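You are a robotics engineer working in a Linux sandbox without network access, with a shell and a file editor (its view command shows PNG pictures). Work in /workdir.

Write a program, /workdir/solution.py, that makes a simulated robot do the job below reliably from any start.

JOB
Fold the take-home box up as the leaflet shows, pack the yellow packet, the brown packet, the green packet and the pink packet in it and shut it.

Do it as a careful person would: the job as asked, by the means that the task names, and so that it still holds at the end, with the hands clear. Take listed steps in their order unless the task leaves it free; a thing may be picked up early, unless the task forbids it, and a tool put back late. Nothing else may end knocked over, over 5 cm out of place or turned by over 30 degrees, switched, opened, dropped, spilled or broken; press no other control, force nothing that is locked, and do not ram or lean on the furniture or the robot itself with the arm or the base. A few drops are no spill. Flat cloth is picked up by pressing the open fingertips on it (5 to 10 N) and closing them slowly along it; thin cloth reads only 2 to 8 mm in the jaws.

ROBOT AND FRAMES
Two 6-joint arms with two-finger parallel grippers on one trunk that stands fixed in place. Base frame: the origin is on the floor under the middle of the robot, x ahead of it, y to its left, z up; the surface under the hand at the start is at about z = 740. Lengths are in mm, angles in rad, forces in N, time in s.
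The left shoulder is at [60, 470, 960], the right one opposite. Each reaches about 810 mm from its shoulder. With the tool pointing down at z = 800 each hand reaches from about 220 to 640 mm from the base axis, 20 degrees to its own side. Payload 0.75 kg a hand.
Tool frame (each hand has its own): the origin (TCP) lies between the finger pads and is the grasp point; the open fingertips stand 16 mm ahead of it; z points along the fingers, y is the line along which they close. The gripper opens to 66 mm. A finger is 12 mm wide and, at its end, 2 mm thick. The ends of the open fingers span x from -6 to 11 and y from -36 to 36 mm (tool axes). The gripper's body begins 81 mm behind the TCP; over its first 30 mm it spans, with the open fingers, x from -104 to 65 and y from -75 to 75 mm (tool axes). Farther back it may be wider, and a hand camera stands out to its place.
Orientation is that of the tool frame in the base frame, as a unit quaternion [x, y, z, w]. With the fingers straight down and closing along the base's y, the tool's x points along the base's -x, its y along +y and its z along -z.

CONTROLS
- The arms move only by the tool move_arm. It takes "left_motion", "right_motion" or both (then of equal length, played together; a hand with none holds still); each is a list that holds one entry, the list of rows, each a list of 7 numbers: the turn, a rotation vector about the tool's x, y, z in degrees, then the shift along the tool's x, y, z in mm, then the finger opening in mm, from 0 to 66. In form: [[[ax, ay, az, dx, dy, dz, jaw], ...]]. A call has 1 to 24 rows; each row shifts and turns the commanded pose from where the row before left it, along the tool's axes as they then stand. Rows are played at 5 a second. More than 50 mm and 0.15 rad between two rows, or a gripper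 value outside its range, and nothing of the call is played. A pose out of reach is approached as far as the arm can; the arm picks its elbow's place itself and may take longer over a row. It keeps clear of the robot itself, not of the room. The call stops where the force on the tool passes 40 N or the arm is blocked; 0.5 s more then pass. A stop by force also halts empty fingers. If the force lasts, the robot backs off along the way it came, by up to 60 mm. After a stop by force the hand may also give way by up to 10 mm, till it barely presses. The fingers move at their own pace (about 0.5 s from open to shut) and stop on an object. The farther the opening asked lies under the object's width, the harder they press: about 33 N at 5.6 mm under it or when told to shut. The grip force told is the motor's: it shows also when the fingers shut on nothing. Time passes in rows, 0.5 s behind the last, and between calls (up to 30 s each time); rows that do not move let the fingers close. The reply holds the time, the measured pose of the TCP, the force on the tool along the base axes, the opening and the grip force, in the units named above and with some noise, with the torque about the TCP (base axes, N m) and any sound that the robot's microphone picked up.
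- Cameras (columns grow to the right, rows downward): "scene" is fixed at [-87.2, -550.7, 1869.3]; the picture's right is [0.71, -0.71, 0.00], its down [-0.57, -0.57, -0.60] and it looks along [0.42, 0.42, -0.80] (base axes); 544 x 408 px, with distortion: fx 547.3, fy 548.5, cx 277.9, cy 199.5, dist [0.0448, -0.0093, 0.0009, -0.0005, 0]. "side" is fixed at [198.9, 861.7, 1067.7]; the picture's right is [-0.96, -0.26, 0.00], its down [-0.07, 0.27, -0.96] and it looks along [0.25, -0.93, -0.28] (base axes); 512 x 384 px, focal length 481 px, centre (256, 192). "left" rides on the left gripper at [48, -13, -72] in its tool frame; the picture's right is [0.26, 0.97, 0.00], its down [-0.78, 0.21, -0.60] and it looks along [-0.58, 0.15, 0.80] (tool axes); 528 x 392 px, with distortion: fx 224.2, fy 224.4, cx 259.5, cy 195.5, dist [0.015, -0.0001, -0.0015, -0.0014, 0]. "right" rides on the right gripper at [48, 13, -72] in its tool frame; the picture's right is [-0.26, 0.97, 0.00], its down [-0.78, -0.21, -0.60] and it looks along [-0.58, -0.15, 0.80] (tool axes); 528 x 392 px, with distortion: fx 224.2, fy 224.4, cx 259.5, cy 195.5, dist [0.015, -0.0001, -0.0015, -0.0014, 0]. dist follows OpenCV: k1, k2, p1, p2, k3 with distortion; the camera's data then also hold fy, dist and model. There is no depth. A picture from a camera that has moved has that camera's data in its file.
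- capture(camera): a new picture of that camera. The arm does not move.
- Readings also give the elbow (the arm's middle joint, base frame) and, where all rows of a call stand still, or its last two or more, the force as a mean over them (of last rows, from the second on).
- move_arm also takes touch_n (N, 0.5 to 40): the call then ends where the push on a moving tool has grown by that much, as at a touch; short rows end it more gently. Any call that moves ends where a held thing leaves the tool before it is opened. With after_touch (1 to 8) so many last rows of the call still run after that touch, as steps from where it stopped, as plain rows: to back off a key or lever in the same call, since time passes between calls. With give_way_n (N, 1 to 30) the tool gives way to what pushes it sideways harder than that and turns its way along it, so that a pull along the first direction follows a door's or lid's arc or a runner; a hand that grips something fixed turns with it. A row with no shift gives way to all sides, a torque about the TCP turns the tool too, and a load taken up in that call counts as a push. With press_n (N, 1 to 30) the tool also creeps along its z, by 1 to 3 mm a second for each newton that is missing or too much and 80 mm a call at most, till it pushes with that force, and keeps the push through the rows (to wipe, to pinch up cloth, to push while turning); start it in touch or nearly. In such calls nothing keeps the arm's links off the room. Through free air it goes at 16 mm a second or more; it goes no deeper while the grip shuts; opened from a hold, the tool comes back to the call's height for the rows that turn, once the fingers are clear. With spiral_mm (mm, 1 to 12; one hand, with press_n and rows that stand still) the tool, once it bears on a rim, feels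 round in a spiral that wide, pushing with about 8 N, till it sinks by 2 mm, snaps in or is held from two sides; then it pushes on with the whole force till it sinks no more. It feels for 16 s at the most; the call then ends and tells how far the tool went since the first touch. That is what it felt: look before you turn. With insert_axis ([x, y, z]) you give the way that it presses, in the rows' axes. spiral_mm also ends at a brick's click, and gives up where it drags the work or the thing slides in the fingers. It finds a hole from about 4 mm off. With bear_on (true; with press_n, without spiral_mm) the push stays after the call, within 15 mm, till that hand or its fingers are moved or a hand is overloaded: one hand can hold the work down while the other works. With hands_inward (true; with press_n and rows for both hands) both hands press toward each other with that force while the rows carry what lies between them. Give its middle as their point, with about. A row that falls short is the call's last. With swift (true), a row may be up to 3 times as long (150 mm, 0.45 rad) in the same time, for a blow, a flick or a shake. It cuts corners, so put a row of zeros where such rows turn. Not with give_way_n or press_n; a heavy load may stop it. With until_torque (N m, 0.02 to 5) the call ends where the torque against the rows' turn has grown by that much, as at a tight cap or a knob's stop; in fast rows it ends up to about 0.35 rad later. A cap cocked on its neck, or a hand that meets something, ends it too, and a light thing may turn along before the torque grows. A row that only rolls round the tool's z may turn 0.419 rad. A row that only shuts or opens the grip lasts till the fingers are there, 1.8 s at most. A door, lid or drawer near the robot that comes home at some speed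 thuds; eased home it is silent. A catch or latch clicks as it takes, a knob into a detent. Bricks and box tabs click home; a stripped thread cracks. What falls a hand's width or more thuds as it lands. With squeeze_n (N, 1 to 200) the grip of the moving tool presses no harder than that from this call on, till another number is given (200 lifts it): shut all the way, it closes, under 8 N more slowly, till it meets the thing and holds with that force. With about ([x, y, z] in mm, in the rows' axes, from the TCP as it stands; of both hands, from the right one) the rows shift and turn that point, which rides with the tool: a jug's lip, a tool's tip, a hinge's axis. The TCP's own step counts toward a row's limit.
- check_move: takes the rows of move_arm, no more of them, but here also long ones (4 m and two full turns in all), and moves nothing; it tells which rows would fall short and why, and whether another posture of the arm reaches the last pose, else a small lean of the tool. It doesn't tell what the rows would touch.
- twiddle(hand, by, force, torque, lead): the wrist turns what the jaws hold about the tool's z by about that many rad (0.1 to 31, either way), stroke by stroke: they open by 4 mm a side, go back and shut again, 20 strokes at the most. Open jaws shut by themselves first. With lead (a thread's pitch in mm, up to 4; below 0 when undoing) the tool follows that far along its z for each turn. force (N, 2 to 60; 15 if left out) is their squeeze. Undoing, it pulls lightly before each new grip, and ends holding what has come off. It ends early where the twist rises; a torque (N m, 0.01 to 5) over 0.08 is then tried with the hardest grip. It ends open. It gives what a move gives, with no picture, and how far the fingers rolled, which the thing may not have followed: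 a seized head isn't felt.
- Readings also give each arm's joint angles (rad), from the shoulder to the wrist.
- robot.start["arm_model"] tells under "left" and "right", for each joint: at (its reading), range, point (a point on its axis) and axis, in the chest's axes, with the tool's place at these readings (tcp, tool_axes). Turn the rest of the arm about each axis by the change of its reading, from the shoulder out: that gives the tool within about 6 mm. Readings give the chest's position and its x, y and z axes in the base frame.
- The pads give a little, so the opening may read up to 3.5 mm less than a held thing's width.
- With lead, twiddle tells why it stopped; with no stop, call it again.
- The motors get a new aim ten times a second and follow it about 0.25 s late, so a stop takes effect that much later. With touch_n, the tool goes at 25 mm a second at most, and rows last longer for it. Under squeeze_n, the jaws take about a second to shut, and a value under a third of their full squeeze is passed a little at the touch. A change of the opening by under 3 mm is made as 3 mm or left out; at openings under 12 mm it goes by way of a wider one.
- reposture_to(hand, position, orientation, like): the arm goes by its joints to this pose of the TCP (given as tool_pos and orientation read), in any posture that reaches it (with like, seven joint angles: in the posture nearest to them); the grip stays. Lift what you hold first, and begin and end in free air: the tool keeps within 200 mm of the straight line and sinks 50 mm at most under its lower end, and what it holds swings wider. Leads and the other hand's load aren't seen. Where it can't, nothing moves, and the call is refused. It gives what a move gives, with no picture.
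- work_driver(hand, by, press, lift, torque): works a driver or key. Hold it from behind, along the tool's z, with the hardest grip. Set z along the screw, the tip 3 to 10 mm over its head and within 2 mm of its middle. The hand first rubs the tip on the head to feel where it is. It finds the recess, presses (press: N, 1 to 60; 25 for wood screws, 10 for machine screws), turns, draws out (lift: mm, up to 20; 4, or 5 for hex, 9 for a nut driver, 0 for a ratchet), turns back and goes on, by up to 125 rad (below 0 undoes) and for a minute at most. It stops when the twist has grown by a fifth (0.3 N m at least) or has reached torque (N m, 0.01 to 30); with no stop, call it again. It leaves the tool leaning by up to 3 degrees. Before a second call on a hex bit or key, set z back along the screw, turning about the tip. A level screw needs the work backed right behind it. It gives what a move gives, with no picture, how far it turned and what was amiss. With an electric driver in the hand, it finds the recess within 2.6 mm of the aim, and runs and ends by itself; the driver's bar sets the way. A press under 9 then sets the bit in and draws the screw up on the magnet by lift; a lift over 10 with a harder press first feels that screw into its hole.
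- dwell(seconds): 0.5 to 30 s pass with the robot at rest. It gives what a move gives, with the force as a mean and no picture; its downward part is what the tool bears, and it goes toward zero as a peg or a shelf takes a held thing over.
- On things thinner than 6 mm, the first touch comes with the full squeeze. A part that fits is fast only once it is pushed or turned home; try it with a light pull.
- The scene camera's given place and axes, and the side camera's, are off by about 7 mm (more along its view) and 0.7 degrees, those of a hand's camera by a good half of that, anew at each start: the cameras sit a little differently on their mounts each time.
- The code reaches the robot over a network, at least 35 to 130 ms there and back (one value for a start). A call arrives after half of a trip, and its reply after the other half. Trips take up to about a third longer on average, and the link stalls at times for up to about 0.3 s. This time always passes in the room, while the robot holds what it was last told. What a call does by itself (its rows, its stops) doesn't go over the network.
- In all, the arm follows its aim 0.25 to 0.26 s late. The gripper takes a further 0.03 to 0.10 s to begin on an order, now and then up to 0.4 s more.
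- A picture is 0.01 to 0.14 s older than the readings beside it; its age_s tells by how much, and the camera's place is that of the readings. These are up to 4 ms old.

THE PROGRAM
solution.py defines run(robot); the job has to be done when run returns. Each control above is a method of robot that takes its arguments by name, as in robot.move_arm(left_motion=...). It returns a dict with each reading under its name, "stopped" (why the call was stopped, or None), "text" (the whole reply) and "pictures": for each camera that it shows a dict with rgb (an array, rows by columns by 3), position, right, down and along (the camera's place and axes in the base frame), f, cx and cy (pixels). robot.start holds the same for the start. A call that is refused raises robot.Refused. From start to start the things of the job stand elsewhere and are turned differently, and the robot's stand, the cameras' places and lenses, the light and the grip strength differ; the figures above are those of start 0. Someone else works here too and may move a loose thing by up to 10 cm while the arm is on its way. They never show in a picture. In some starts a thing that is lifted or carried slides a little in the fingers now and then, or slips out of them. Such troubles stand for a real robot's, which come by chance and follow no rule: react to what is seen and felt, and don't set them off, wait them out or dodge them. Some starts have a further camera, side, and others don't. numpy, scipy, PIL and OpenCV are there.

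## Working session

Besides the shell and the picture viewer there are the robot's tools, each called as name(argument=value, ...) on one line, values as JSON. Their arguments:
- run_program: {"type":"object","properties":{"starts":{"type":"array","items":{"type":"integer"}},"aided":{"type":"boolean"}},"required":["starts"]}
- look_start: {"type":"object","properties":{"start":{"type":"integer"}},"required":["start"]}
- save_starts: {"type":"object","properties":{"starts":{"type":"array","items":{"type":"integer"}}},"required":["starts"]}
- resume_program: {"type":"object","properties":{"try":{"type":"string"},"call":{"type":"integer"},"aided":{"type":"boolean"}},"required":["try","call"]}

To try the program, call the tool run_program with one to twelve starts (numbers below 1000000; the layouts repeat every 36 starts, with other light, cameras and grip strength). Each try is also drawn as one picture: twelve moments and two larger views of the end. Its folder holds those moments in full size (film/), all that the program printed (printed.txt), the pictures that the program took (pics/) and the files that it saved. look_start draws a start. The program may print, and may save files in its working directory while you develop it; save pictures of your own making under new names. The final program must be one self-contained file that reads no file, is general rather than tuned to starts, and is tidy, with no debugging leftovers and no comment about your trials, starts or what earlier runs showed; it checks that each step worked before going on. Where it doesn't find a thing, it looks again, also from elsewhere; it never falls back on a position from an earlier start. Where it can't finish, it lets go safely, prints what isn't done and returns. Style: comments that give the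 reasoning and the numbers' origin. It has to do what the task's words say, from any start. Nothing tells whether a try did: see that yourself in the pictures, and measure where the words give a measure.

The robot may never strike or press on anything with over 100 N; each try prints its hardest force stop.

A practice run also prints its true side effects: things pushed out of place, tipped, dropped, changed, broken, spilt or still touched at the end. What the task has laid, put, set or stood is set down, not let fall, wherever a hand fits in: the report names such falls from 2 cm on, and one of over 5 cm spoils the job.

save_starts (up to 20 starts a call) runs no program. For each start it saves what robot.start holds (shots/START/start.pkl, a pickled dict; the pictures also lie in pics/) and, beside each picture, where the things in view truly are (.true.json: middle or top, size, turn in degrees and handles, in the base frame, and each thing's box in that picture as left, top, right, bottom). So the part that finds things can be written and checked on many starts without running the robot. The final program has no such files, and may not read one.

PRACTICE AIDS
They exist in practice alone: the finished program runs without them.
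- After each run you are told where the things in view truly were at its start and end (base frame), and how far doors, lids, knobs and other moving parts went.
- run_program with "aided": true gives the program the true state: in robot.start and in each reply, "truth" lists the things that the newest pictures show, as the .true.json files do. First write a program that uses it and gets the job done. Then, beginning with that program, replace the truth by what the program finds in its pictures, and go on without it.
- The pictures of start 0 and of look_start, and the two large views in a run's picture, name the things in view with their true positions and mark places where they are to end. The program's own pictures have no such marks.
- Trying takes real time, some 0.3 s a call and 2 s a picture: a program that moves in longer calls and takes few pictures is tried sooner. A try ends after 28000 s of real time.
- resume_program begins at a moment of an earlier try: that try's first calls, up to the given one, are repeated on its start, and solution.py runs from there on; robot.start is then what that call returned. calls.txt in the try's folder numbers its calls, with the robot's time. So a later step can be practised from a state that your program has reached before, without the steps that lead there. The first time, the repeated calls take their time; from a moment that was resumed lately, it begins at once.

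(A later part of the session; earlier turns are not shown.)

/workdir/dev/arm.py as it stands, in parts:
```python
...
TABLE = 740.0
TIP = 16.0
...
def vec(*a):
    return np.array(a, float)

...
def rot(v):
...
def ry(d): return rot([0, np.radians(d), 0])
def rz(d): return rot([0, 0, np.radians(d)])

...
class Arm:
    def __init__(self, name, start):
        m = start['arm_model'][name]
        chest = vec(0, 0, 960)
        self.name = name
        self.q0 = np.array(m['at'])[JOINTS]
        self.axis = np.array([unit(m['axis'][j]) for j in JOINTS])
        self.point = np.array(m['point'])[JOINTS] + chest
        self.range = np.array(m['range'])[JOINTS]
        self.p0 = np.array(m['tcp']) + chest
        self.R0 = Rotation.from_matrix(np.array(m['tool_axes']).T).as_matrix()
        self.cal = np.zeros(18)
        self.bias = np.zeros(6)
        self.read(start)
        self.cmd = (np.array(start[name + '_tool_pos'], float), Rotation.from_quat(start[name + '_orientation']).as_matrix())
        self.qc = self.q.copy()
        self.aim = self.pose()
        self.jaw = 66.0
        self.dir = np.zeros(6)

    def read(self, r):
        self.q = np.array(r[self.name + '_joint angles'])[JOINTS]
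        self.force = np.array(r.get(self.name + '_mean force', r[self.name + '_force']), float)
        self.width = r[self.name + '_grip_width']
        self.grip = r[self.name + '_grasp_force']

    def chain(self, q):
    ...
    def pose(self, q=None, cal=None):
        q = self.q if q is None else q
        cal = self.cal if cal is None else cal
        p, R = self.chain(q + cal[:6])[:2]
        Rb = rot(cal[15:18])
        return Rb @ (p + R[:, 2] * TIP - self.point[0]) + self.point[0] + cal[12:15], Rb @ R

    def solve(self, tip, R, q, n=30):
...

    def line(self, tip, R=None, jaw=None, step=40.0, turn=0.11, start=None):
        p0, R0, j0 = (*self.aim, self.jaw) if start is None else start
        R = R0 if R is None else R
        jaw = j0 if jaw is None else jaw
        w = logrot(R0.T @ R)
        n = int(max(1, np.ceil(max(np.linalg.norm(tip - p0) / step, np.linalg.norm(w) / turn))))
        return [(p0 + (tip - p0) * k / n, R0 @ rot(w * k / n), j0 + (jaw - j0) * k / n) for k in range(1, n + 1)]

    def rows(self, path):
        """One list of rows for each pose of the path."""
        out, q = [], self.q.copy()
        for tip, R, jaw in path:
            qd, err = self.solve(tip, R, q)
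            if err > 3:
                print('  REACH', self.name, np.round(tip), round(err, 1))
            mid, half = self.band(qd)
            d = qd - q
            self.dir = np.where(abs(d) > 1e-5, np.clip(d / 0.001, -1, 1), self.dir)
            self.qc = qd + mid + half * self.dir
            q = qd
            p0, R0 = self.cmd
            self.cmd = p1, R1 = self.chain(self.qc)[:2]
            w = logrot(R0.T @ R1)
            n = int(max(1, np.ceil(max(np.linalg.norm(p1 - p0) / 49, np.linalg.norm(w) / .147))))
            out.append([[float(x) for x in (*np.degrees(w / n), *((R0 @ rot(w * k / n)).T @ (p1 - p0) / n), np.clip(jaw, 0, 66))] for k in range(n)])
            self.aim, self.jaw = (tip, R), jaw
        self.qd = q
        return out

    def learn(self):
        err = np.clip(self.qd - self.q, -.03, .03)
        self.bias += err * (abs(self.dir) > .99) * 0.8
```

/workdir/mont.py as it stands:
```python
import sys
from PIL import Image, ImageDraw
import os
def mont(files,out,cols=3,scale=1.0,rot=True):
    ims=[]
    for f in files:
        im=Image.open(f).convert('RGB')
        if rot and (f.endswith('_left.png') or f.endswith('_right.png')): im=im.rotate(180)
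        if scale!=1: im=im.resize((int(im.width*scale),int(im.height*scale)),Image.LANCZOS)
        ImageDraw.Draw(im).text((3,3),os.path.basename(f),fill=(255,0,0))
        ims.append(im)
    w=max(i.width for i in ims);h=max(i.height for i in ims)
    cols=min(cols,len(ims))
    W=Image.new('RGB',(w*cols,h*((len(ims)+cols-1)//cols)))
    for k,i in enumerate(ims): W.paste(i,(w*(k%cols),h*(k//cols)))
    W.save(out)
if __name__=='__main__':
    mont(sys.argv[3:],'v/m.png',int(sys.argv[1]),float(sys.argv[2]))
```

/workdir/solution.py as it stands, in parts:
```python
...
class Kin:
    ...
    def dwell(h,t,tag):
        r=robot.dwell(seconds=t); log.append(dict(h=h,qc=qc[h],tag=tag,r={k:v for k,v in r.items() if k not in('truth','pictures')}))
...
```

```bash
cd /workdir && cat > dev/base.py <<'EOF'

import pickle
np.set_printoptions(suppress=True, linewidth=200, precision=1)
SHORT={'left side':'ns','right side':'fs','left front ear':'nfe','right front ear':'ffe','left back ear':'nbe','right back ear':'fbe','front wall':'fw','wall top':'wt','inner wall':'iw','back wall':'bw','lid':'lid','left lid wing':'nw','right lid wing':'fwg','lid flap':'fl'}
class Rig:
    def __init__(s, robot):
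        s.robot=robot; s.L=Arm('left',robot.start); s.R=Arm('right',robot.start); s.n=0; s.ang={}; s.box=None; s.tr=None; s.piv={}
    def __getstate__(s): return {k:v for k,v in s.__dict__.items() if k!='robot'}
    def save(s,name): pickle.dump(s.__getstate__(),open(name+'.pkl','wb')); print('SAVED',name,'call',s.n)
    def take(s,r):
        s.n+=1
        if 'left_joint angles' in r: s.L.read(r); s.R.read(r); s.t=r['clock']
        s.fresh=[]
        T=r.get('truth') or []
        for x in T:
            n=x['name'].replace('take-home box','').strip()
            if n in SHORT: s.ang[SHORT[n]]=x['now']; s.fresh.append(SHORT[n]); s.piv[SHORT[n]]=x
            if n=='': s.tr=x
        if 'sound' in r.get('text','') or r.get('stopped') or 'reach' in r.get('text',''): print('  !!',r['text'][:300].replace('\n',' | '), r.get('sound'))
        return r
    def play(s,paths,still=1,learn=False,**kw):
        G={a:a.rows(p) for a,p in paths.items()}; n=max(len(g) for g in G.values()); rows={a:[] for a in G}
        for i in range(n):
            k=max(len(g[i]) for g in G.values() if i<len(g))
            for a,g in G.items():
                x=g[i] if i<len(g) else []
                rows[a]+=x+[[0]*6+[(x or rows[a])[-1][6]]]*(k-len(x))
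        for a in G: rows[a]+=[[0]*6+[rows[a][-1][6]]]*still
        for i in range(0,len(rows[a]),24):
            r=s.take(s.robot.move_arm(**{a.name+'_motion':[v[i:i+24]] for a,v in rows.items()},**kw))
            if r['stopped']: break
        if learn:
            for a in G: a.learn()
        return r
    def go(s,a,tip,R=None,jaw=None,step=40,**kw): return s.play({a:a.line(np.asarray(tip,float),R,jaw,step)},**kw)
    def settle(s,a,n=2):
        for i in range(n):
            if np.linalg.norm(a.pose()[0]-a.aim[0])<1.2: break
            s.play({a:[(*a.aim,a.jaw)]},learn=True)
    def wait(s,t): return s.take(s.robot.dwell(seconds=t))
    def snap(s,*c):
        for x in c: r=s.take(s.robot.capture(camera=x))
        return r
    def W(s,u,v,z): return s.Rb@vec(u,v,z)+s.pb
    def B(s,p): return s.Rb.T@(p-s.pb)
    def setbox(s,x,y,yaw): s.pb=vec(x,y,TABLE); s.Rb=rot([0,0,yaw])
    def rebox(s):
        P=s.piv; ys=[np.arctan2(*np.subtract(P[b]['pivot'],P[a]['pivot'])[1::-1]) for a,b in [('ns','fs')] if a in s.fresh and b in s.fresh]
        s.setbox(*s.tr['centre'][:2],ys[0] if ys else np.radians(s.tr['yaw']))
    def tell(s,tag,*arms):
        print('%-10s t%.0f'%(tag,s.t),*[f"{a.name[0].upper()} {s.B(a.pose()[0])} aim {s.B(a.aim[0])} F{s.Rb.T@a.force} w{a.width:.0f}" for a in arms],'box',s.tr and (s.tr['centre'],s.tr['yaw'],s.tr['tilt']),' '.join(f'{k}={s.ang[k]:.0f}' for k in SHORT.values() if k in s.fresh and abs(s.ang[k])>=1))
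    def tool(s,lean,az,roll=0):
        """lean degrees; the hand lies toward box azimuth az; camera below, then rolled"""
        return s.Rb@rz(az)@ry(lean)@np.diag([1.,-1,-1])@rz(roll)
def load(robot,path):
    s=Rig.__new__(Rig); s.__dict__.update(pickle.load(open('/workdir/runs/'+path+'.pkl','rb'))); s.robot=robot; return s
def fresh(robot,start=20):
    s=Rig(robot); C=pickle.load(open('/workdir/v/cal.pkl','rb'))
    for a in (s.L,s.R): a.cal=C[start,a.name]; a.aim=a.pose()
    s.setbox(392,44,.0682); s.t=0
    return s
EOF
cat > dev/e3.py <<'EOF'

def run(robot):
    s=fresh(robot); L,R=s.L,s.R
    s.snap('scene')
    s.play({L:L.line(s.W(-112,30,90),s.tool(15,90),66),R:R.line(s.W(-10,-45,60),s.tool(35,-110),0)},learn=True); s.tell('above',L,R)
    s.go(R,s.W(-10,-45,20),step=10,learn=True); s.tell('R20',R)
    for z in (10,5,0,-5,-10): s.go(R,s.W(-10,-45,z)); s.tell('Rdown',R)
    s.go(L,s.W(-112,30,15),step=15,learn=True); s.tell('L15',L)
    for z in (8,4,1,-2): s.go(L,s.W(-112,30,z)); s.tell('Ldown',L)
    s.snap('left','scene'); s.save('a')
EOF
cat dev/arm.py dev/base.py dev/e3.py > solution.py
```

```text
(no output)
```

run_program(starts=[20], aided=true)

```text
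start 20: the program crashed; ended at 16 s after 15 calls; force stops 0; side effects: take home box is still touched; picture: runs/007_start20/film.png
truly, at the start (base frame, mm): take-home box middle [392.0, 44.0, 741.0], turned 4.0 degrees; packet middle [287.0, -279.0, 752.0], turned 111.0 degrees; take-home box inside top [392.0, 46.0, 743.0], turned 4.0 degrees; packet middle [634.0, -286.0, 752.0], turned 125.0 degrees; packet middle [405.0, -251.0, 752.0], turned 139.0 degrees; packet middle [524.0, -243.0, 752.0], turned -102.0 degrees; take-home box left side middle [279.0, 36.0, 741.0], turned to 0.0 degrees (shut 90.0, open 0.0); take-home box back wall middle [385.0, 152.0, 741.0], turned to -0.0 degrees (shut 90.0, open 0.0); take-home box left back ear middle [272.0, 144.0, 741.0], turned to 0.0 degrees (shut 90.0, open 0.0); take-home box inner wall middle [403.0, -113.0, 741.0], turned to 0.0 degrees (shut 90.0, open 0.0); take-home box front wall middle [400.0, -64.0, 741.0], turned to -0.0 degrees (shut 90.0, open 0.0); take-home box left front ear middle [287.0, -74.0, 741.0], turned to -0.0 degrees (shut 90.0, open 0.0); take-home box right side middle [505.0, 52.0, 741.0], turned to 0.0 degrees (shut 90.0, open 0.0); take-home box wall top middle [401.0, -89.0, 741.0], turned to -0.0 degrees (shut 90.0, open 0.0); take-home box right back ear middle [498.0, 159.0, 741.0], turned to 0.0 degrees (shut 90.0, open 0.0); take-home box lid middle [378.0, 255.0, 741.0], turned to 0.0 degrees (shut 90.0, open 0.0)
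truly, at the end (base frame, mm): take-home box middle [397.0, 51.0, 741.0], turned 4.0 degrees; packet middle [287.0, -279.0, 752.0], turned 111.0 degrees; take-home box inside top [397.0, 52.0, 743.0], turned 4.0 degrees; packet middle [634.0, -286.0, 752.0], turned 125.0 degrees; packet middle [405.0, -251.0, 752.0], turned 139.0 degrees; packet middle [524.0, -243.0, 752.0], turned -102.0 degrees; take-home box left side middle [284.0, 43.0, 741.0], turned to 0.1 degrees (shut 90.0, open 0.0); take-home box front wall middle [405.0, -57.0, 742.0], turned to 0.0 degrees (shut 90.0, open 0.0); take-home box wall top middle [407.0, -82.0, 742.0], turned to -0.0 degrees (shut 90.0, open 0.0); take-home box left back ear middle [277.0, 150.0, 741.0], turned to 0.1 degrees (shut 90.0, open 0.0); take-home box inner wall middle [408.0, -106.0, 742.0], turned to -0.0 degrees (shut 90.0, open 0.0); take-home box left front ear middle [292.0, -67.0, 742.0], turned to 0.0 degrees (shut 90.0, open 0.0); take-home box right front ear middle [518.0, -51.0, 742.0], turned to 0.0 degrees (shut 90.0, open 0.0); take-home box right side middle [510.0, 59.0, 742.0], turned to 0.1 degrees (shut 90.0, open 0.0); take-home box back wall middle [389.0, 159.0, 741.0], turned to 0.1 degrees (shut 90.0, open 0.0); take-home box left lid wing middle [278.0, 257.0, 742.0], turned to 0.1 degrees (shut 90.0, open 0.0)
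truly, parts that move: take-home box left side turns from 90 (shut) to 0 (open) degrees: 0 at the start, 0 to 0.1 on the way, 0.1 at the end; take-home box back wall turns from 90 (shut) to 0 (open) degrees: -0 at the start, -0 to 0.1 on the way, 0.1 at the end; take-home box left back ear turns from 90 (shut) to 0 (open) degrees: 0 at the start, 0 to 0.1 on the way, 0.1 at the end; take-home box inner wall turns from 90 (shut) to 0 (open) degrees: 0 at the start, 0 to 0 on the way, -0 at the end; take-home box front wall turns from 90 (shut) to 0 (open) degrees: -0 at the start, -0 to -0 on the way, 0 at the end; take-home box left front ear turns from 90 (shut) to 0 (open) degrees: -0 at the start, -0 to -0 on the way, 0 at the end; take-home box right side turns from 90 (shut) to 0 (open) degrees: 0 at the start, 0 to 0.1 on the way, 0.1 at the end; take-home box wall top turns from 90 (shut) to 0 (open) degrees: -0 at the start, -0 to -0 on the way, -0 at the end
above      t4 L [-111.5   29.7   91.8] aim [-112.   30.   90.] F[ 0.5 -2.1  1.3] w66 R [ -9.8 -45.8  55.9] aim [-10. -45.  60.] F[-4.  -3.8  1.8] w0 box ([392.0, 44.0, 741.0], 4.0, 0) 
R20        t5 R [ -8.5 -44.   22.6] aim [-10. -45.  20.] F[-1.7 -3.   2.6] w0 box ([392.0, 44.0, 741.0], 4.0, 0) 
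Rdown      t6 R [ -8.6 -45.   11. ] aim [-10. -45.  10.] F[1.1 1.  2.2] w0 box ([392.0, 44.0, 741.0], 4.0, 0) 
Rdown      t7 R [ -9.4 -45.4   6.2] aim [-10. -45.   5.] F[-0.8 -0.5  4.2] w0 box ([393.0, 44.0, 741.0], 4.0, 0) 
Rdown      t8 R [ -8.3 -44.1   6.4] aim [-10. -45.   0.] F[-4.1 -5.1  8. ] w0 box ([393.0, 45.0, 741.0], 4.0, 0) 
Rdown      t9 R [ -6.7 -42.1   6.3] aim [-10. -45.  -5.] F[-5.7 -5.8 12.4] w0 box ([395.0, 47.0, 741.0], 4.0, 0) 
Rdown      t10 R [ -4.3 -39.5   6.1] aim [-10. -45. -10.] F[-6.1 -7.  17.6] w0 box ([396.0, 50.0, 741.0], 4.0, 0) 
L15        t12 L [-111.4   28.9   16.2] aim [-112.   30.   15.] F[ 0.1 -0.5  1.8] w66 box ([397.0, 50.0, 741.0], 4.0, 0) 
Ldown      t13 L [-112.2   30.5    7.5] aim [-112.   30.    8.] F[-0.6 -0.3  0.9] w66 box ([397.0, 51.0, 741.0], 4.0, 0) 
Ldown      t14 L [-111.2   28.3    5.8] aim [-112.   30.    4.] F[-1.4  3.   4.3] w66 box ([397.0, 51.0, 741.0], 4.0, 0) 
Ldown      t15 L [-110.5   28.3    4.9] aim [-112.   30.    1.] F[-0.9  0.7  7.9] w66 box ([397.0, 51.0, 741.0], 4.0, 0) 
Ldown      t16 L [-110.    27.6    5.1] aim [-112.   30.   -2.] F[-0.6  6.1 16.2] w66 box ([397.0, 51.0, 741.0], 4.0, 0) 
Traceback (most recent call last):
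  File "solution.py", line 203, in run
    s.snap('left','scene'); s.save('a')
                            ~~~~~~^^^^^
  File "solution.py", line 141, in save
    def save(s,name): pickle.dump(s.__getstate__(),open(name+'.pkl','wb')); print('SAVED',name,'call',s.n)
                      ~~~~~~~~~~~^^^^^^^^^^^^^^^^^^^^^^^^^^^^^^^^^^^^^^^^^
_pickle.PicklingError: Can't pickle <class '<run_path>.Arm'>: import of module '<run_path>' failed
```

```bash
cd /workdir && python3 - <<'EOF'
import re
t=open('dev/arm.py').read()
t=t.replace("""        self.dir = np.zeros(6)

""","""        self.dir = np.zeros(6)
        self.push = np.zeros(3)

""",1)
t=t.replace("""    def line(self, tip, R=None, jaw=None, step=40.0, turn=0.11, start=None):
        p0, R0, j0 = (*self.aim, self.jaw) if start is None else start
        R = R0 if R is None else R
        jaw = j0 if jaw is None else jaw
""","""    def give(self, q, push):
        p, R, A, P = self.chain(q)
        return np.cross(A, p + R[:, 2] * TIP - P) @ push / 1000 / STIFF

    def line(self, tip, R=None, jaw=None, step=40.0, turn=0.11, push=(0, 0, 0), start=None):
        p0, R0, j0, f0 = (*self.aim, self.jaw, self.push) if start is None else start
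        R = R0 if R is None else R
        jaw = j0 if jaw is None else jaw
        push = np.asarray(push, float)
""")
t=t.replace("j0 + (jaw - j0) * k / n) for k","j0 + (jaw - j0) * k / n, f0 + (push - f0) * k / n) for k")
t=t.replace("""        out, q = [], self.q.copy()
        for tip, R, jaw in path:
            qd, err = self.solve(tip, R, q)
""","""        out, q = [], self.q.copy()
        last = q + self.give(q, self.push)
        for tip, R, jaw, push in path:
            q, err = self.solve(tip, R, q)
            qd = q + self.give(q, push)
""")
t=t.replace("d = qd - q\n","d = qd - last\n").replace("            q = qd\n","            last = qd\n").replace("self.aim, self.jaw = (tip, R), jaw","self.aim, self.jaw, self.push = (tip, R), jaw, np.asarray(push, float)")
t=t.replace("UP = np","STIFF = np.array([80.0, 500, 430, 20, 70, 20])\nUP = np")
open('dev/arm.py','w').write(t)
t=open('dev/base.py').read()
t=t.replace("def go(s,a,tip,R=None,jaw=None,step=40,**kw): return s.play({a:a.line(np.asarray(tip,float),R,jaw,step)},**kw)","def go(s,a,tip,R=None,jaw=None,step=40,push=(0,0,0),**kw): return s.play({a:a.line(np.asarray(tip,float),R,jaw,step,push=push)},**kw)")
t=t.replace("[(*a.aim,a.jaw)]","[(*a.aim,a.jaw,a.push)]")
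t=t.replace("def __getstate__(s): return {k:v for k,v in s.__dict__.items() if k!='robot'}","def __getstate__(s): return {k:(v.__dict__ if k in 'LR' else v) for k,v in s.__dict__.items() if k!='robot'}")
t=t.replace("s.robot=robot; return s\ndef fresh","s.robot=robot\n    for k in 'LR': a=Arm.__new__(Arm); a.__dict__.update(s.__dict__[k]); s.__dict__[k]=a\n    return s\ndef fresh")
open('dev/base.py','w').write(t)
EOF
cat > dev/e3.py <<'EOF'

def run(robot):
    s=fresh(robot); L,R=s.L,s.R
    s.snap('scene')
    s.play({L:L.line(s.W(-112,30,90),s.tool(15,90),66),R:R.line(s.W(-10,-45,60),s.tool(35,-110),0)},learn=True)
    s.go(R,s.W(-10,-45,20),step=10,learn=True)
    s.go(R,s.W(-10,-45,6),step=7); s.tell('R6',R)
    for f in (5,10,15): s.go(R,s.W(-10,-45,6),push=(0,0,-f)); s.tell('Rdown',R); print((R.qc-R.q)*1e3, R.give(R.q,R.push)*1e3, R.give(R.q,-R.force)*1e3)
    s.rebox()
    s.go(L,s.W(-112,30,15),step=15,learn=True); s.tell('L15',L)
    s.go(L,s.W(-112,30,1.5),s.Rb@ry(-4)@s.Rb.T@s.tool(15,90),step=7,push=(0,0,-2)); s.tell('Ldown',L)
    s.snap('left'); s.save('a')
    def arc(th,pen,z0=1.5):
        a=np.radians(th); r=43.5-pen
        return s.W(-91.5-r*np.cos(a),30,z0+r*np.sin(a))+s.Rb@ry(-4)@vec(33,0,0)
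    s.go(L,arc(0,0),step=3,push=s.Rb@vec(3,0,-2)); s.tell('edge',L)
    s.go(L,arc(0,0),step=3,push=s.Rb@vec(5,0,0)); s.tell('edge',L)
    for th in (5,10,20,30,45,60):
        a=np.radians(th); s.go(L,arc(th,0),step=3,push=s.Rb@vec(5*np.cos(a),0,-5*np.sin(a)*0)); s.tell('arc%d'%th,L)
    s.snap('left','scene','side','right')
    s.go(L,L.aim[0]+s.Rb@vec(-20,0,0),step=5); s.tell('rel',L)
    s.go(L,L.aim[0]+s.Rb@vec(0,0,30),step=10); s.tell('rel',L)
    s.wait(5); s.tell('5s',R)
    s.save('b')
EOF
cat dev/arm.py dev/base.py dev/e3.py > solution.py
```

```text
(no output)
```

run_program(starts=[20], aided=true)

```text
start 20: the program ran to its end; ended at 33 s after 25 calls; force stops 0; side effects: take home box is still touched; picture: runs/008_start20/film.png
truly, at the start (base frame, mm): take-home box middle [392.0, 44.0, 741.0], turned 4.0 degrees; packet middle [287.0, -279.0, 752.0], turned 111.0 degrees; take-home box inside top [392.0, 46.0, 743.0], turned 4.0 degrees; packet middle [634.0, -286.0, 752.0], turned 125.0 degrees; packet middle [405.0, -251.0, 752.0], turned 139.0 degrees; packet middle [524.0, -243.0, 752.0], turned -102.0 degrees; take-home box left side middle [279.0, 36.0, 741.0], turned to 0.0 degrees (shut 90.0, open 0.0); take-home box back wall middle [385.0, 152.0, 741.0], turned to -0.0 degrees (shut 90.0, open 0.0); take-home box left back ear middle [272.0, 144.0, 741.0], turned to 0.0 degrees (shut 90.0, open 0.0); take-home box inner wall middle [403.0, -113.0, 741.0], turned to 0.0 degrees (shut 90.0, open 0.0); take-home box front wall middle [400.0, -64.0, 741.0], turned to -0.0 degrees (shut 90.0, open 0.0); take-home box left front ear middle [287.0, -74.0, 741.0], turned to -0.0 degrees (shut 90.0,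 open 0.0); take-home box right side middle [505.0, 52.0, 741.0], turned to 0.0 degrees (shut 90.0, open 0.0); take-home box wall top middle [401.0, -89.0, 741.0], turned to -0.0 degrees (shut 90.0, open 0.0); take-home box right back ear middle [498.0, 159.0, 741.0], turned to 0.0 degrees (shut 90.0, open 0.0); take-home box lid middle [378.0, 255.0, 741.0], turned to 0.0 degrees (shut 90.0, open 0.0)
truly, at the end (base frame, mm): take-home box middle [397.0, 40.0, 741.0], turned 2.0 degrees; packet middle [287.0, -279.0, 752.0], turned 111.0 degrees; take-home box inside top [397.0, 42.0, 743.0], turned 2.0 degrees; packet middle [634.0, -286.0, 752.0], turned 125.0 degrees; packet middle [405.0, -251.0, 752.0], turned 139.0 degrees; packet middle [524.0, -243.0, 752.0], turned -102.0 degrees; take-home box front wall middle [400.0, -68.0, 742.0], turned to 0.0 degrees (shut 90.0, open 0.0); take-home box wall top middle [401.0, -93.0, 742.0], turned to -0.0 degrees (shut 90.0, open 0.0); take-home box left side middle [284.0, 37.0, 742.0], turned to 0.6 degrees (shut 90.0, open 0.0); take-home box inner wall middle [402.0, -118.0, 742.0], turned to -0.0 degrees (shut 90.0, open 0.0); take-home box left front ear middle [288.0, -74.0, 742.0], turned to 0.0 degrees (shut 90.0, open 0.0); take-home box left back ear middle [281.0, 144.0, 742.0], turned to 0.0 degrees (shut 90.0, open 0.0); take-home box right side middle [510.0, 43.0, 742.0], turned to 0.1 degrees (shut 90.0, open 0.0); take-home box right front ear middle [513.0, -67.0, 742.0], turned to 0.0 degrees (shut 90.0, open 0.0); take-home box back wall middle [394.0, 148.0, 741.0], turned to 0.0 degrees (shut 90.0, open 0.0); take-home box left lid wing middle [288.0, 251.0, 742.0], turned to 0.0 degrees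 (shut 90.0, open 0.0)
truly, parts that move: take-home box left side turns from 90 (shut) to 0 (open) degrees: 0 at the start, 0 to 0.6 on the way, 0.6 at the end; take-home box back wall turns from 90 (shut) to 0 (open) degrees: -0 at the start, -0 to -0 on the way, 0 at the end; take-home box left back ear turns from 90 (shut) to 0 (open) degrees: 0 at the start, 0 to 0 on the way, 0 at the end; take-home box inner wall turns from 90 (shut) to 0 (open) degrees: 0 at the start, 0 to 0 on the way, -0 at the end; take-home box front wall turns from 90 (shut) to 0 (open) degrees: -0 at the start, -0 to -0 on the way, 0 at the end; take-home box left front ear turns from 90 (shut) to 0 (open) degrees: -0 at the start, -0 to -0 on the way, 0 at the end; take-home box right side turns from 90 (shut) to 0 (open) degrees: 0 at the start, 0 to 0.1 on the way, 0.1 at the end; take-home box wall top turns from 90 (shut) to 0 (open) degrees: -0 at the start, -0 to -0 on the way, -0 at the end
R6         t6 R [ -9.5 -44.9   6.5] aim [-10. -45.   6.] F[-1.9 -3.6  4.7] w0 box ([392.0, 44.0, 741.0], 4.0, 0) 
Rdown      t7 R [ -9.  -44.8   6.7] aim [-10. -45.   6.] F[2.1 0.9 6.3] w0 box ([393.0, 44.0, 741.0], 4.0, 0) 
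[  1.6  13.6  16.8  12.8   3.9 -13.9] [ 0.   5.7  3.8 -8.3  3.1  0. ] [  7.5   8.    6.6 -12.3   9.9  -0. ]
Rdown      t8 R [ -9.4 -45.4   6. ] aim [-10. -45.   6.] F[3.7 4.4 9.5] w0 box ([392.0, 44.0, 741.0], 4.0, 0) 
[  0.6  19.3  20.6  23.4   7.  -23.8] [  0.   11.3   7.5 -16.3   6.6   0. ] [  0.9  13.2  12.3 -25.9  16.5  -0. ]
Rdown      t9 R [-10.1 -46.2   5.6] aim [-10. -45.   6.] F[ 1.2  3.6 12.4] w0 box ([392.0, 43.0, 741.0], 4.0, 0) 
[ -2.3  26.   22.3  30.6   8.1 -35.9] [  0.   17.   11.2 -24.4   9.9   0. ] [ -9.3  15.5  12.5 -29.2  11.3   0. ]
L15        t11 L [-111.    30.2   16.2] aim [-112.   30.   15.] F[ 0.5 -1.   2.4] w66 box ([392.0, 43.0, 741.0], 4.0, 0) 
Ldown      t13 L [-110.1   30.     4.8] aim [-112.    30.     1.5] F[-1.1  5.  18.9] w66 box ([392.0, 43.0, 741.0], 4.0, 0) 
SAVED a call 10
edge       t14 L [-100.9   31.6    4.2] aim [-102.1   30.     3.8] F[-7.8  2.8  3.1] w66 box ([393.0, 43.0, 741.0], 4.0, 0) 
edge       t16 L [-95.4  32.    4.9] aim [-102.1   30.     3.8] F[-5.6  1.4 -2.2] w66 box ([397.0, 41.0, 741.0], 2.0, 0) 
arc5       t17 L [-95.8  33.8   5.8] aim [-101.9   30.     7.6] F[-3.   0.5 -3. ] w66 box ([397.0, 40.0, 741.0], 2.0, 0) 
arc10      t18 L [-88.9  34.6  12.1] aim [-101.4   30.    11.4] F[-0.8  1.2 -3.1] w66 box ([397.0, 40.0, 741.0], 2.0, 0) 
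arc20      t19 L [-85.4  33.1  19.9] aim [-99.5  30.   18.7] F[ 0.5 -1.1 -2.3] w66 box ([397.0, 40.0, 741.0], 2.0, 0) 
arc30      t21 L [-84.1  33.8  26.1] aim [-96.3  30.   25.6] F[-1.3  0.3 -3.1] w66 box ([397.0, 40.0, 741.0], 2.0, 0) 
arc45      t22 L [-80.2  32.8  35.3] aim [-89.3  30.   34.6] F[-0.4  0.6 -2.9] w66 box ([397.0, 40.0, 741.0], 2.0, 0) 
arc60      t24 L [-73.3  32.8  42.1] aim [-80.3  30.   41.5] F[-1.1 -0.1 -3.6] w66 box ([397.0, 40.0, 741.0], 2.0, 0) 
rel        t26 L [-99.3  30.1  41.8] aim [-100.3   30.    41.5] F[ 3.1 -4.9 -2.2] w66 box ([397.0, 40.0, 741.0], 2.0, 0) 
rel        t27 L [-99.2  28.8  70.9] aim [-100.3   30.    71.5] F[ 0.2  0.3 -3.5] w66 box ([397.0, 40.0, 741.0], 2.0, 0) 
5s         t33 R [ -7.2 -48.3   5.3] aim [ -9.8 -44.    6. ] F[ 2.5  0.6 13.2] w0 box ([397.0, 40.0, 741.0], 2.0, 0) 
SAVED b call 25
```

```bash
cd /workdir && ls runs/008_start20/pics runs/008_start20/film; python3 mont.py 3 1.1 runs/008_start20/pics/0[0-9][1-9]*.png runs/008_start20/pics/0[1-9]0*.png
```

```text
runs/008_start20/film:
00_0s.png
01_0s.png
02_0s.png
03_5s.png
04_11s.png
05_17s.png
06_17s.png
07_22s.png
08_24s.png
09_33s.png
10_33s.png
11_33s.png

runs/008_start20/pics:
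000_left.json
000_left.png
000_right.json
000_right.png
000_scene.json
000_scene.png
000_side.json
000_side.png
001_scene.json
001_scene.png
012_left.json
012_left.png
023_left.json
023_left.png
024_scene.json
024_scene.png
025_side.json
025_side.png
026_right.json
026_right.pngTraceback (most recent call last):
  File "/workdir/mont.py", line 18, in <module>
    mont(sys.argv[3:],'v/m.png',int(sys.argv[1]),float(sys.argv[2]))
    ~~~~^^^^^^^^^^^^^^^^^^^^^^^^^^^^^^^^^^^^^^^^^^^^^^^^^^^^^^^^^^^^
  File "/workdir/mont.py", line 7, in mont
    im=Image.open(f).convert('RGB')
       ~~~~~~~~~~^^^
    fp = builtins.open(filename, "rb")
FileNotFoundError: [Errno 2] No such file or directory: 'runs/008_start20/pics/0[1-9]0*.png'
```

View /workdir/v/m.png

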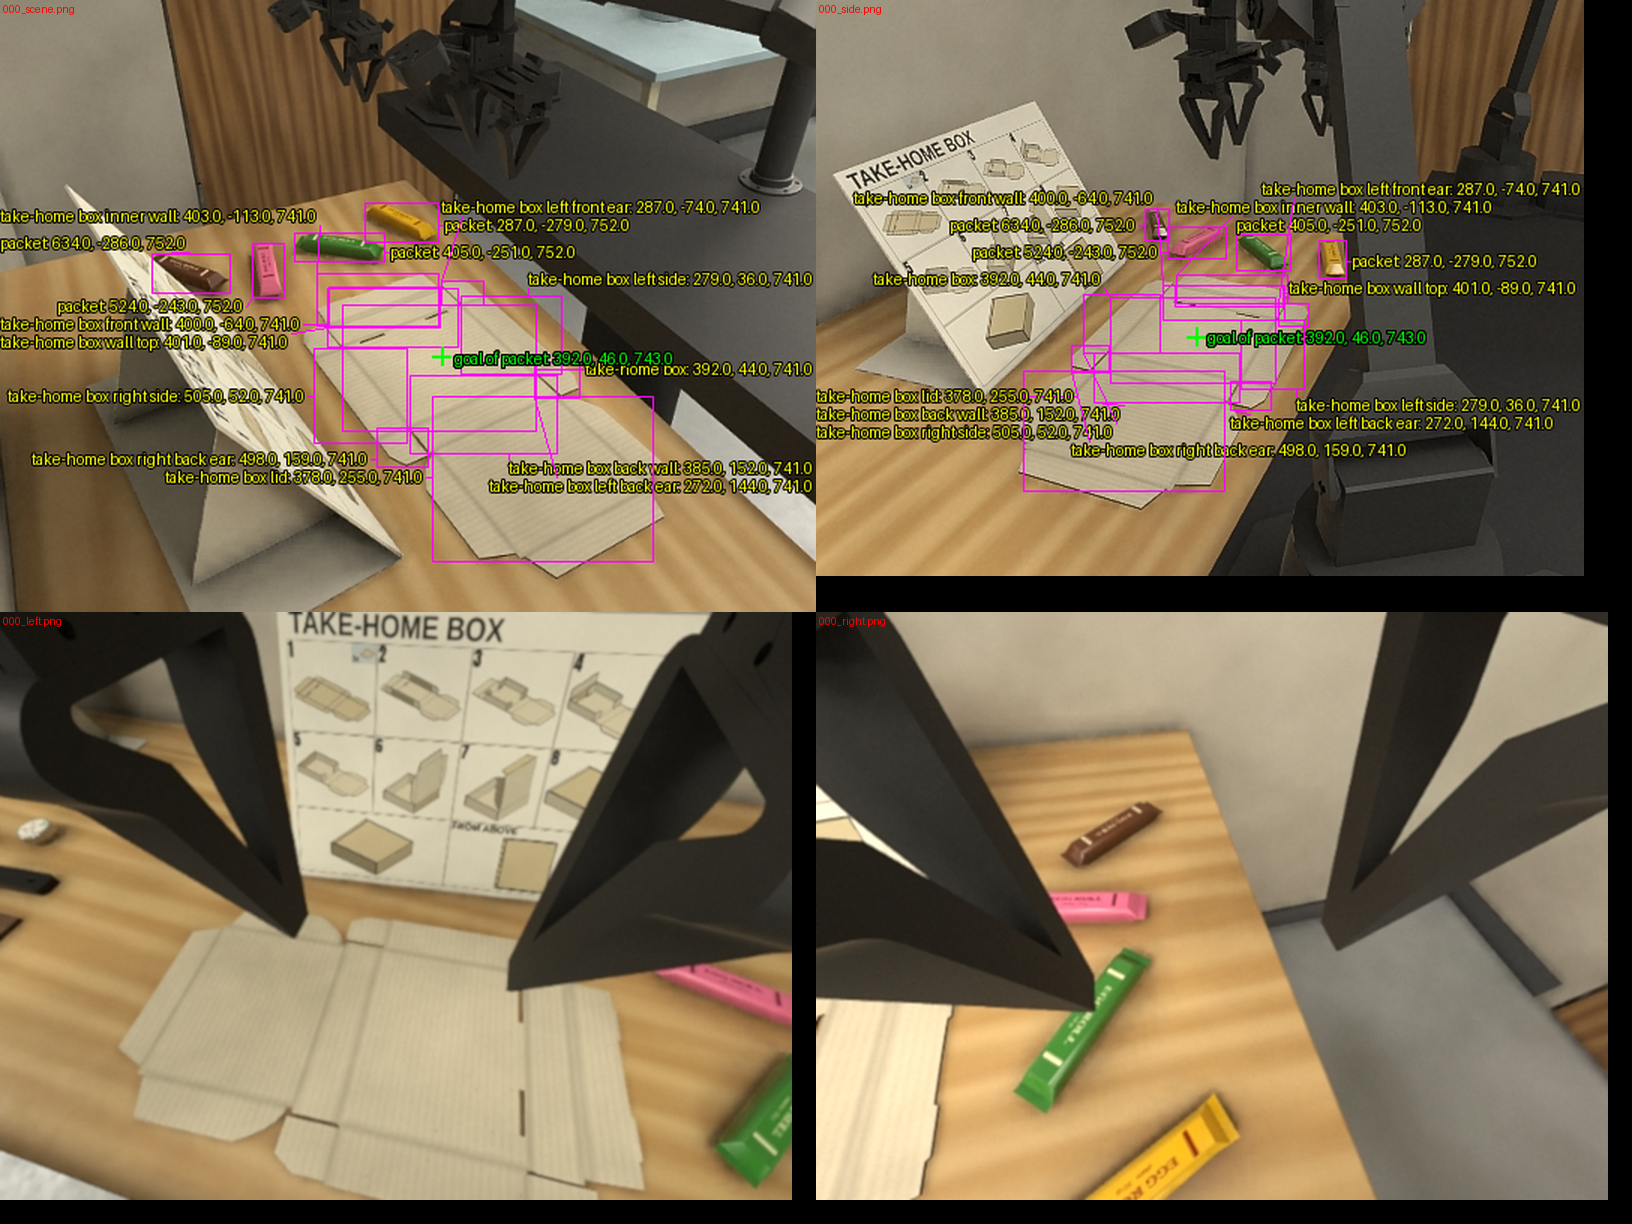

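```bash
cd /workdir && P=runs/008_start20/pics; python3 mont.py 2 1.2 $P/012_left.png $P/025_side.png $P/026_right.png runs/008_start20/film/05_17s.png
```

```text
(no output)
```

View /workdir/v/m.png

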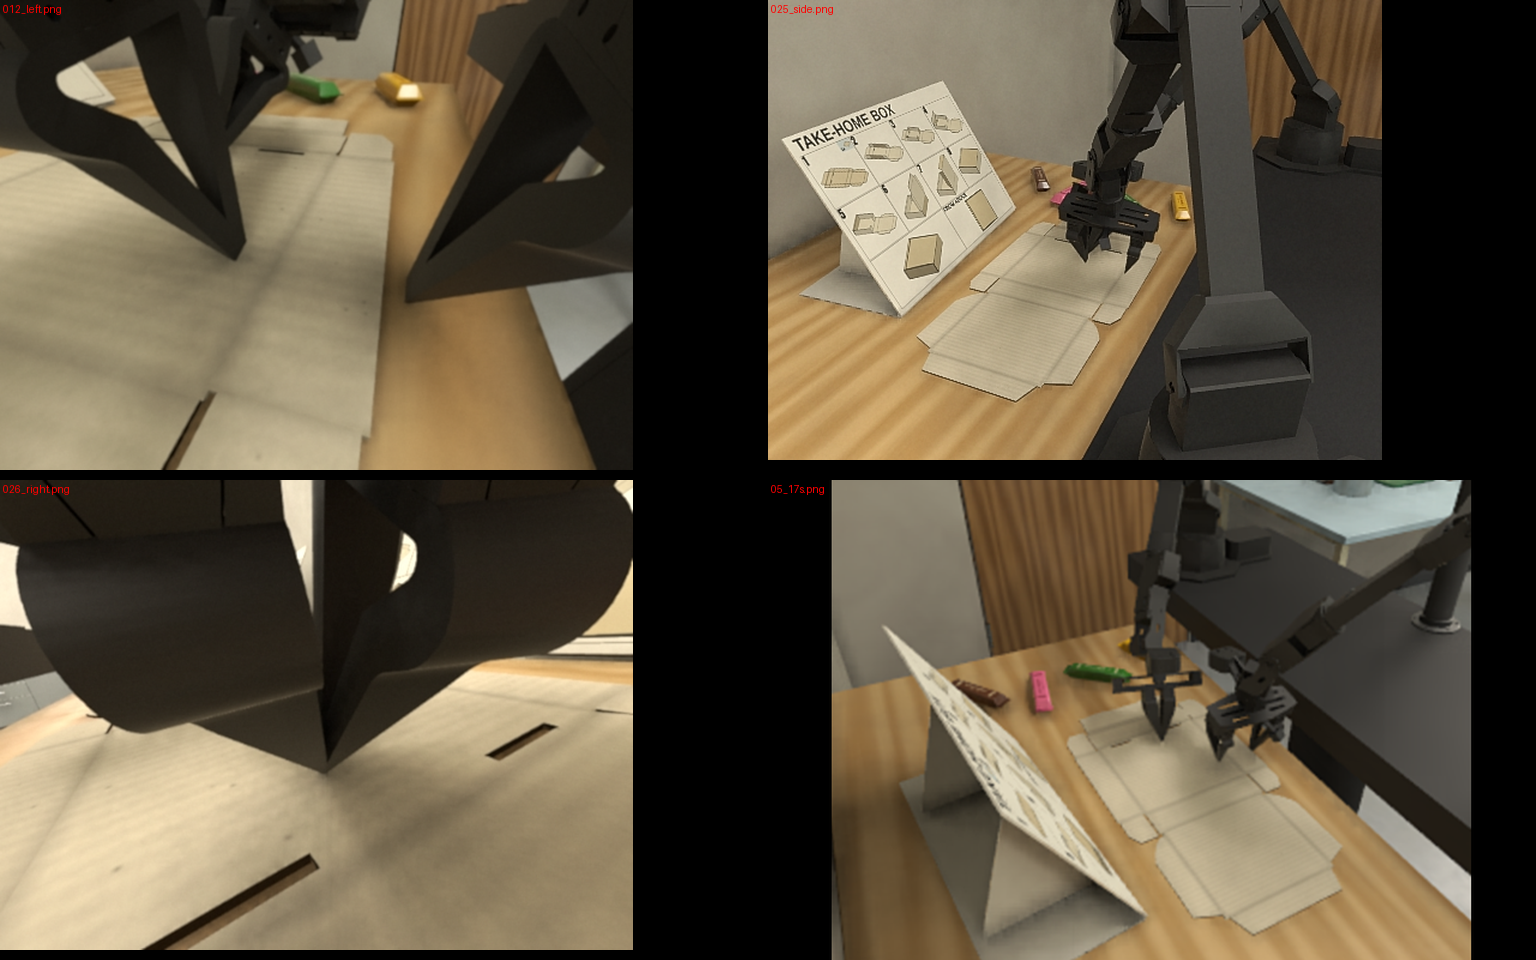

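```bash
cd /workdir && cat > dev/e3.py <<'EOF'

def run(robot):
    s=fresh(robot); L,R=s.L,s.R
    s.snap('scene')
    s.go(L,s.W(-30,60,60),s.tool(0,110),0,learn=True)
    s.go(L,s.W(-30,60,15),step=15,learn=True)
    s.go(L,s.W(-30,60,3),step=6); X=[];Y=[]
    for f in [(0,0,-8),(0,0,-16),(0,0,-24),(3,0,-24),(6,0,-24),(0,0,-24),(-3,0,-24),(-6,0,-24),(0,0,-24),(0,6,-24),(0,-6,-24),(0,0,-24),(0,0,-12),(0,0,-4)]:
        r=s.go(L,s.W(-30,60,3),push=f,still=4); p,Rm,A,P=L.chain(L.q); J=np.vstack([np.cross(A,p-P).T/1000,A.T])
        tau=-J.T@np.r_[L.force,r['left_ft_torque']]
        print(f,s.B(L.pose()[0]),L.force,(L.qc-L.q)*1e3,np.round(tau,2).tolist()); X.append(L.qc-L.q); Y.append(tau)
    X=np.array(X);Y=np.array(Y); print([np.polyfit(X[:,j],Y[:,j],1) for j in range(6)])
EOF
cat dev/arm.py dev/base.py dev/e3.py > solution.py
```

```text
(no output)
```

run_program(starts=[20], aided=true)

```text
start 20: the program ran to its end; ended at 28 s after 18 calls; force stops 0; side effects: none; picture: runs/009_start20/film.png
truly, at the start (base frame, mm): take-home box middle [392.0, 44.0, 741.0], turned 4.0 degrees; packet middle [287.0, -279.0, 752.0], turned 111.0 degrees; take-home box inside top [392.0, 46.0, 743.0], turned 4.0 degrees; packet middle [634.0, -286.0, 752.0], turned 125.0 degrees; packet middle [405.0, -251.0, 752.0], turned 139.0 degrees; packet middle [524.0, -243.0, 752.0], turned -102.0 degrees; take-home box left side middle [279.0, 36.0, 741.0], turned to 0.0 degrees (shut 90.0, open 0.0); take-home box back wall middle [385.0, 152.0, 741.0], turned to -0.0 degrees (shut 90.0, open 0.0); take-home box left back ear middle [272.0, 144.0, 741.0], turned to 0.0 degrees (shut 90.0, open 0.0); take-home box inner wall middle [403.0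, -113.0, 741.0], turned to 0.0 degrees (shut 90.0, open 0.0); take-home box front wall middle [400.0, -64.0, 741.0], turned to -0.0 degrees (shut 90.0, open 0.0); take-home box left front ear middle [287.0, -74.0, 741.0], turned to -0.0 degrees (shut 90.0, open 0.0); take-home box right side middle [505.0, 52.0, 741.0], turned to 0.0 degrees (shut 90.0, open 0.0); take-home box wall top middle [401.0, -89.0, 741.0], turned to -0.0 degrees (shut 90.0, open 0.0); take-home box right back ear middle [498.0, 159.0, 741.0], turned to 0.0 degrees (shut 90.0, open 0.0); take-home box lid middle [378.0, 255.0, 741.0], turned to 0.0 degrees (shut 90.0, open 0.0)
truly, at the end (base frame, mm): take-home box middle [394.0, 46.0, 741.0], turned 4.0 degrees; packet middle [287.0, -279.0, 752.0], turned 111.0 degrees; take-home box inside top [394.0, 48.0, 743.0], turned 4.0 degrees; packet middle [634.0, -286.0, 752.0], turned 125.0 degrees; packet middle [405.0, -251.0, 752.0], turned 139.0 degrees; packet middle [524.0, -243.0, 752.0], turned -102.0 degrees; take-home box back wall middle [387.0, 154.0, 742.0], turned to 0.0 degrees (shut 90.0, open 0.0); take-home box left back ear middle [274.0, 145.0, 742.0], turned to 0.3 degrees (shut 90.0, open 0.0); take-home box left side middle [282.0, 38.0, 742.0], turned to 0.3 degrees (shut 90.0, open 0.0); take-home box right back ear middle [500.0, 161.0, 742.0], turned to 0.3 degrees (shut 90.0, open 0.0); take-home box right side middle [507.0, 54.0, 742.0], turned to 0.3 degrees (shut 90.0, open 0.0); take-home box lid middle [380.0, 257.0, 742.0], turned to -0.0 degrees (shut 90.0, open 0.0); take-home box front wall middle [402.0, -62.0, 742.0], turned to 0.2 degrees (shut 90.0, open 0.0); take-home box left lid wing middle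 [277.0, 252.0, 742.0], turned to 0.0 degrees (shut 90.0, open 0.0); take-home box left front ear middle [289.0, -72.0, 742.0], turned to 0.4 degrees (shut 90.0, open 0.0); take-home box wall top middle [404.0, -87.0, 742.0], turned to -0.0 degrees (shut 90.0, open 0.0)
truly, parts that move: take-home box left side turns from 90 (shut) to 0 (open) degrees: 0 at the start, 0 to 0.3 on the way, 0.3 at the end; take-home box back wall turns from 90 (shut) to 0 (open) degrees: -0 at the start, -0 to 0.2 on the way, 0 at the end; take-home box left back ear turns from 90 (shut) to 0 (open) degrees: 0 at the start, 0 to 0.3 on the way, 0.3 at the end; take-home box inner wall turns from 90 (shut) to 0 (open) degrees: 0 at the start, 0 to 0 on the way, 0 at the end; take-home box front wall turns from 90 (shut) to 0 (open) degrees: -0 at the start, -0 to 0.5 on the way, 0.2 at the end; take-home box left front ear turns from 90 (shut) to 0 (open) degrees: -0 at the start, -0 to 0.4 on the way, 0.4 at the end; take-home box right side turns from 90 (shut) to 0 (open) degrees: 0 at the start, 0 to 0.3 on the way, 0.3 at the end; take-home box wall top turns from 90 (shut) to 0 (open) degrees: -0 at the start, -0 to -0 on the way, -0 at the end
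(0, 0, -8) [-29.5  59.5   3.9] [ 1.4 -0.5 15.2] [ 3.4 24.  15.  -6.4 -8.8  5.5] [0.45, 7.14, 3.74, 0.1, -0.04, -0.08]
(0, 0, -16) [-30.6  59.7   3.4] [ 2.3 -1.6 15.7] [ 1.4 31.6 17.3 -4.5 -4.1  3.5] [0.4, 7.85, 4.59, 0.14, 0.42, -0.03]
(0, 0, -24) [-29.7  60.1   2.7] [ 3.3 -4.5 19.5] [-1.7 40.2 16.6 -1.6  5.  -0.1] [-0.12, 10.11, 6.47, 0.03, 0.92, -0.02]
(3, 0, -24) [-29.5  59.8   3. ] [-7.9  1.1 16.9] [-16.2  39.3   3.  -23.3   1.5   2. ] [-2.51, 6.75, 1.59, -0.97, -1.19, -0.08]
(6, 0, -24) [-22.3  62.8   3.2] [-9.1  0.7 17.4] [-20.9  35.5   8.3 -22.9  -6.2   3.6] [-2.98, 6.88, 1.5, -1.1, -1.32, -0.09]
(0, 0, -24) [-22.7  62.5   3.9] [ 9.3 -2.9 17.7] [14.4 39.2 23.6 16.8  5.2  4.9] [2.46, 9.99, 7.27, 0.99, 1.59, 0.02]
(-3, 0, -24) [-29.5  61.9   2.7] [ 8.9 -0.1 17.9] [22.1 41.  18.4 18.5  6.9  6.5] [3.14, 9.64, 6.42, 1.24, 1.18, 0.08]
(-6, 0, -24) [-38.   57.7   2.8] [ 6.4  4.9 17.8] [23.9 41.8  7.4 16.1  5.6  5.6] [3.73, 8.5, 4.24, 1.38, 0.1, 0.05]
(0, 0, -24) [-37.3  57.1   2.8] [-6.   0.4 21.8] [-11.4  40.2   3.8 -25.6  -8.8   3.5] [-1.99, 9.11, 3.11, -0.85, -1.17, -0.13]
(0, 6, -24) [-30.9  63.1   3. ] [-6.3 -4.1 18.7] [-27.8  42.2   9.2 -21.5   5.8  -5. ] [-3.43, 8.77, 4.13, -1.28, -0.03, -0.08]
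(0, -6, -24) [-40.9  49.    3.5] [-1.2  2.9  2.2] [ 4.8 -2.3  2.4  2.7 -7.3  1.6] [0.36, 0.35, -0.74, 0.15, -0.69, 0.02]
(0, 0, -24) [-39.3  51.7   3.5] [-3.9 -6.2 18.1] [-21.4  40.2  19.6 -25.6   8.2   3.5] [-3.16, 9.11, 5.21, -1.26, 0.54, -0.1]
(0, 0, -12) [-29.5  59.9   3.4] [-0.5 -0.3 -0.5] [ -4.4 -11.6   0.3   1.    3.2  -2.1] [-0.26, -0.15, -0.03, -0.13, 0.11, -0.01]
(0, 0, -4) [-29.7  58.7   3.9] [-0.6  0.5 -2. ] [ -1.7 -19.2  -2.   -1.5   3.2   5.5] [-0.06, -1.02, -0.67, 0.0, -0.07, -0.01]
[array([144.8,   0.1]), array([175.4,   1.9]), array([295.8,   0.3]), array([54. ,  0.2]), array([89.8, -0. ]), array([ 5.4, -0. ])]
```

```bash
cd /workdir && sed -i 's/STIFF = .*/STIFF = np.array([145.0, 300, 296, 54, 90, 10])/' dev/arm.py && cat > dev/e3.py <<'EOF'

def run(robot):
    s=fresh(robot); L,R=s.L,s.R
    s.snap('scene')
    RL=s.Rb@ry(-10)@s.Rb.T@s.tool(10,90)
    s.play({L:L.line(s.W(-112,20,90),RL,66),R:R.line(s.W(30,0,60),s.tool(40,-100),0)},learn=True)
    s.go(R,s.W(30,0,20),step=10,learn=True)
    s.go(R,s.W(30,0,6),step=7)
    s.go(R,s.W(30,0,6),push=(0,0,-18)); s.tell('Rdown',R)
    s.rebox()
    off=s.Rb@ry(-10)@vec(33,0,0)
    def arc(th,pen=0,z0=1.0):
        a=np.radians(th); r=43.5-pen
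        return s.W(-91.5-r*np.cos(a),20,z0+r*np.sin(a))+off
    print('off',off)
    s.go(L,arc(0,-8,12),step=15,learn=True); s.tell('L15',L)
    s.go(L,arc(0,-8),step=5,push=(0,0,-2)); s.tell('Ldown',L)
    s.go(L,arc(0,0),step=3,push=s.Rb@vec(4,0,-2)); s.tell('edge',L)
    s.go(L,arc(0,0),step=3,push=s.Rb@vec(10,0,-2)); s.tell('edge',L)
    s.snap('left'); s.save('a')
    for th in (0,5,10,20,30,45,60):
        a=np.radians(th); f=10-th/10; s.go(L,arc(th,0),step=3,push=s.Rb@vec(f,0,0)); s.tell('arc%d'%th,L)
    s.snap('left','scene')
    s.go(L,L.aim[0]+s.Rb@vec(-20,0,0),step=5); s.tell('rel',L)
    s.go(L,L.aim[0]+s.Rb@vec(0,0,30),step=10); s.tell('rel',L)
    s.wait(5); s.tell('5s',R)
    s.save('b')
EOF
cat dev/arm.py dev/base.py dev/e3.py > solution.py
```

```text
(no output)
```

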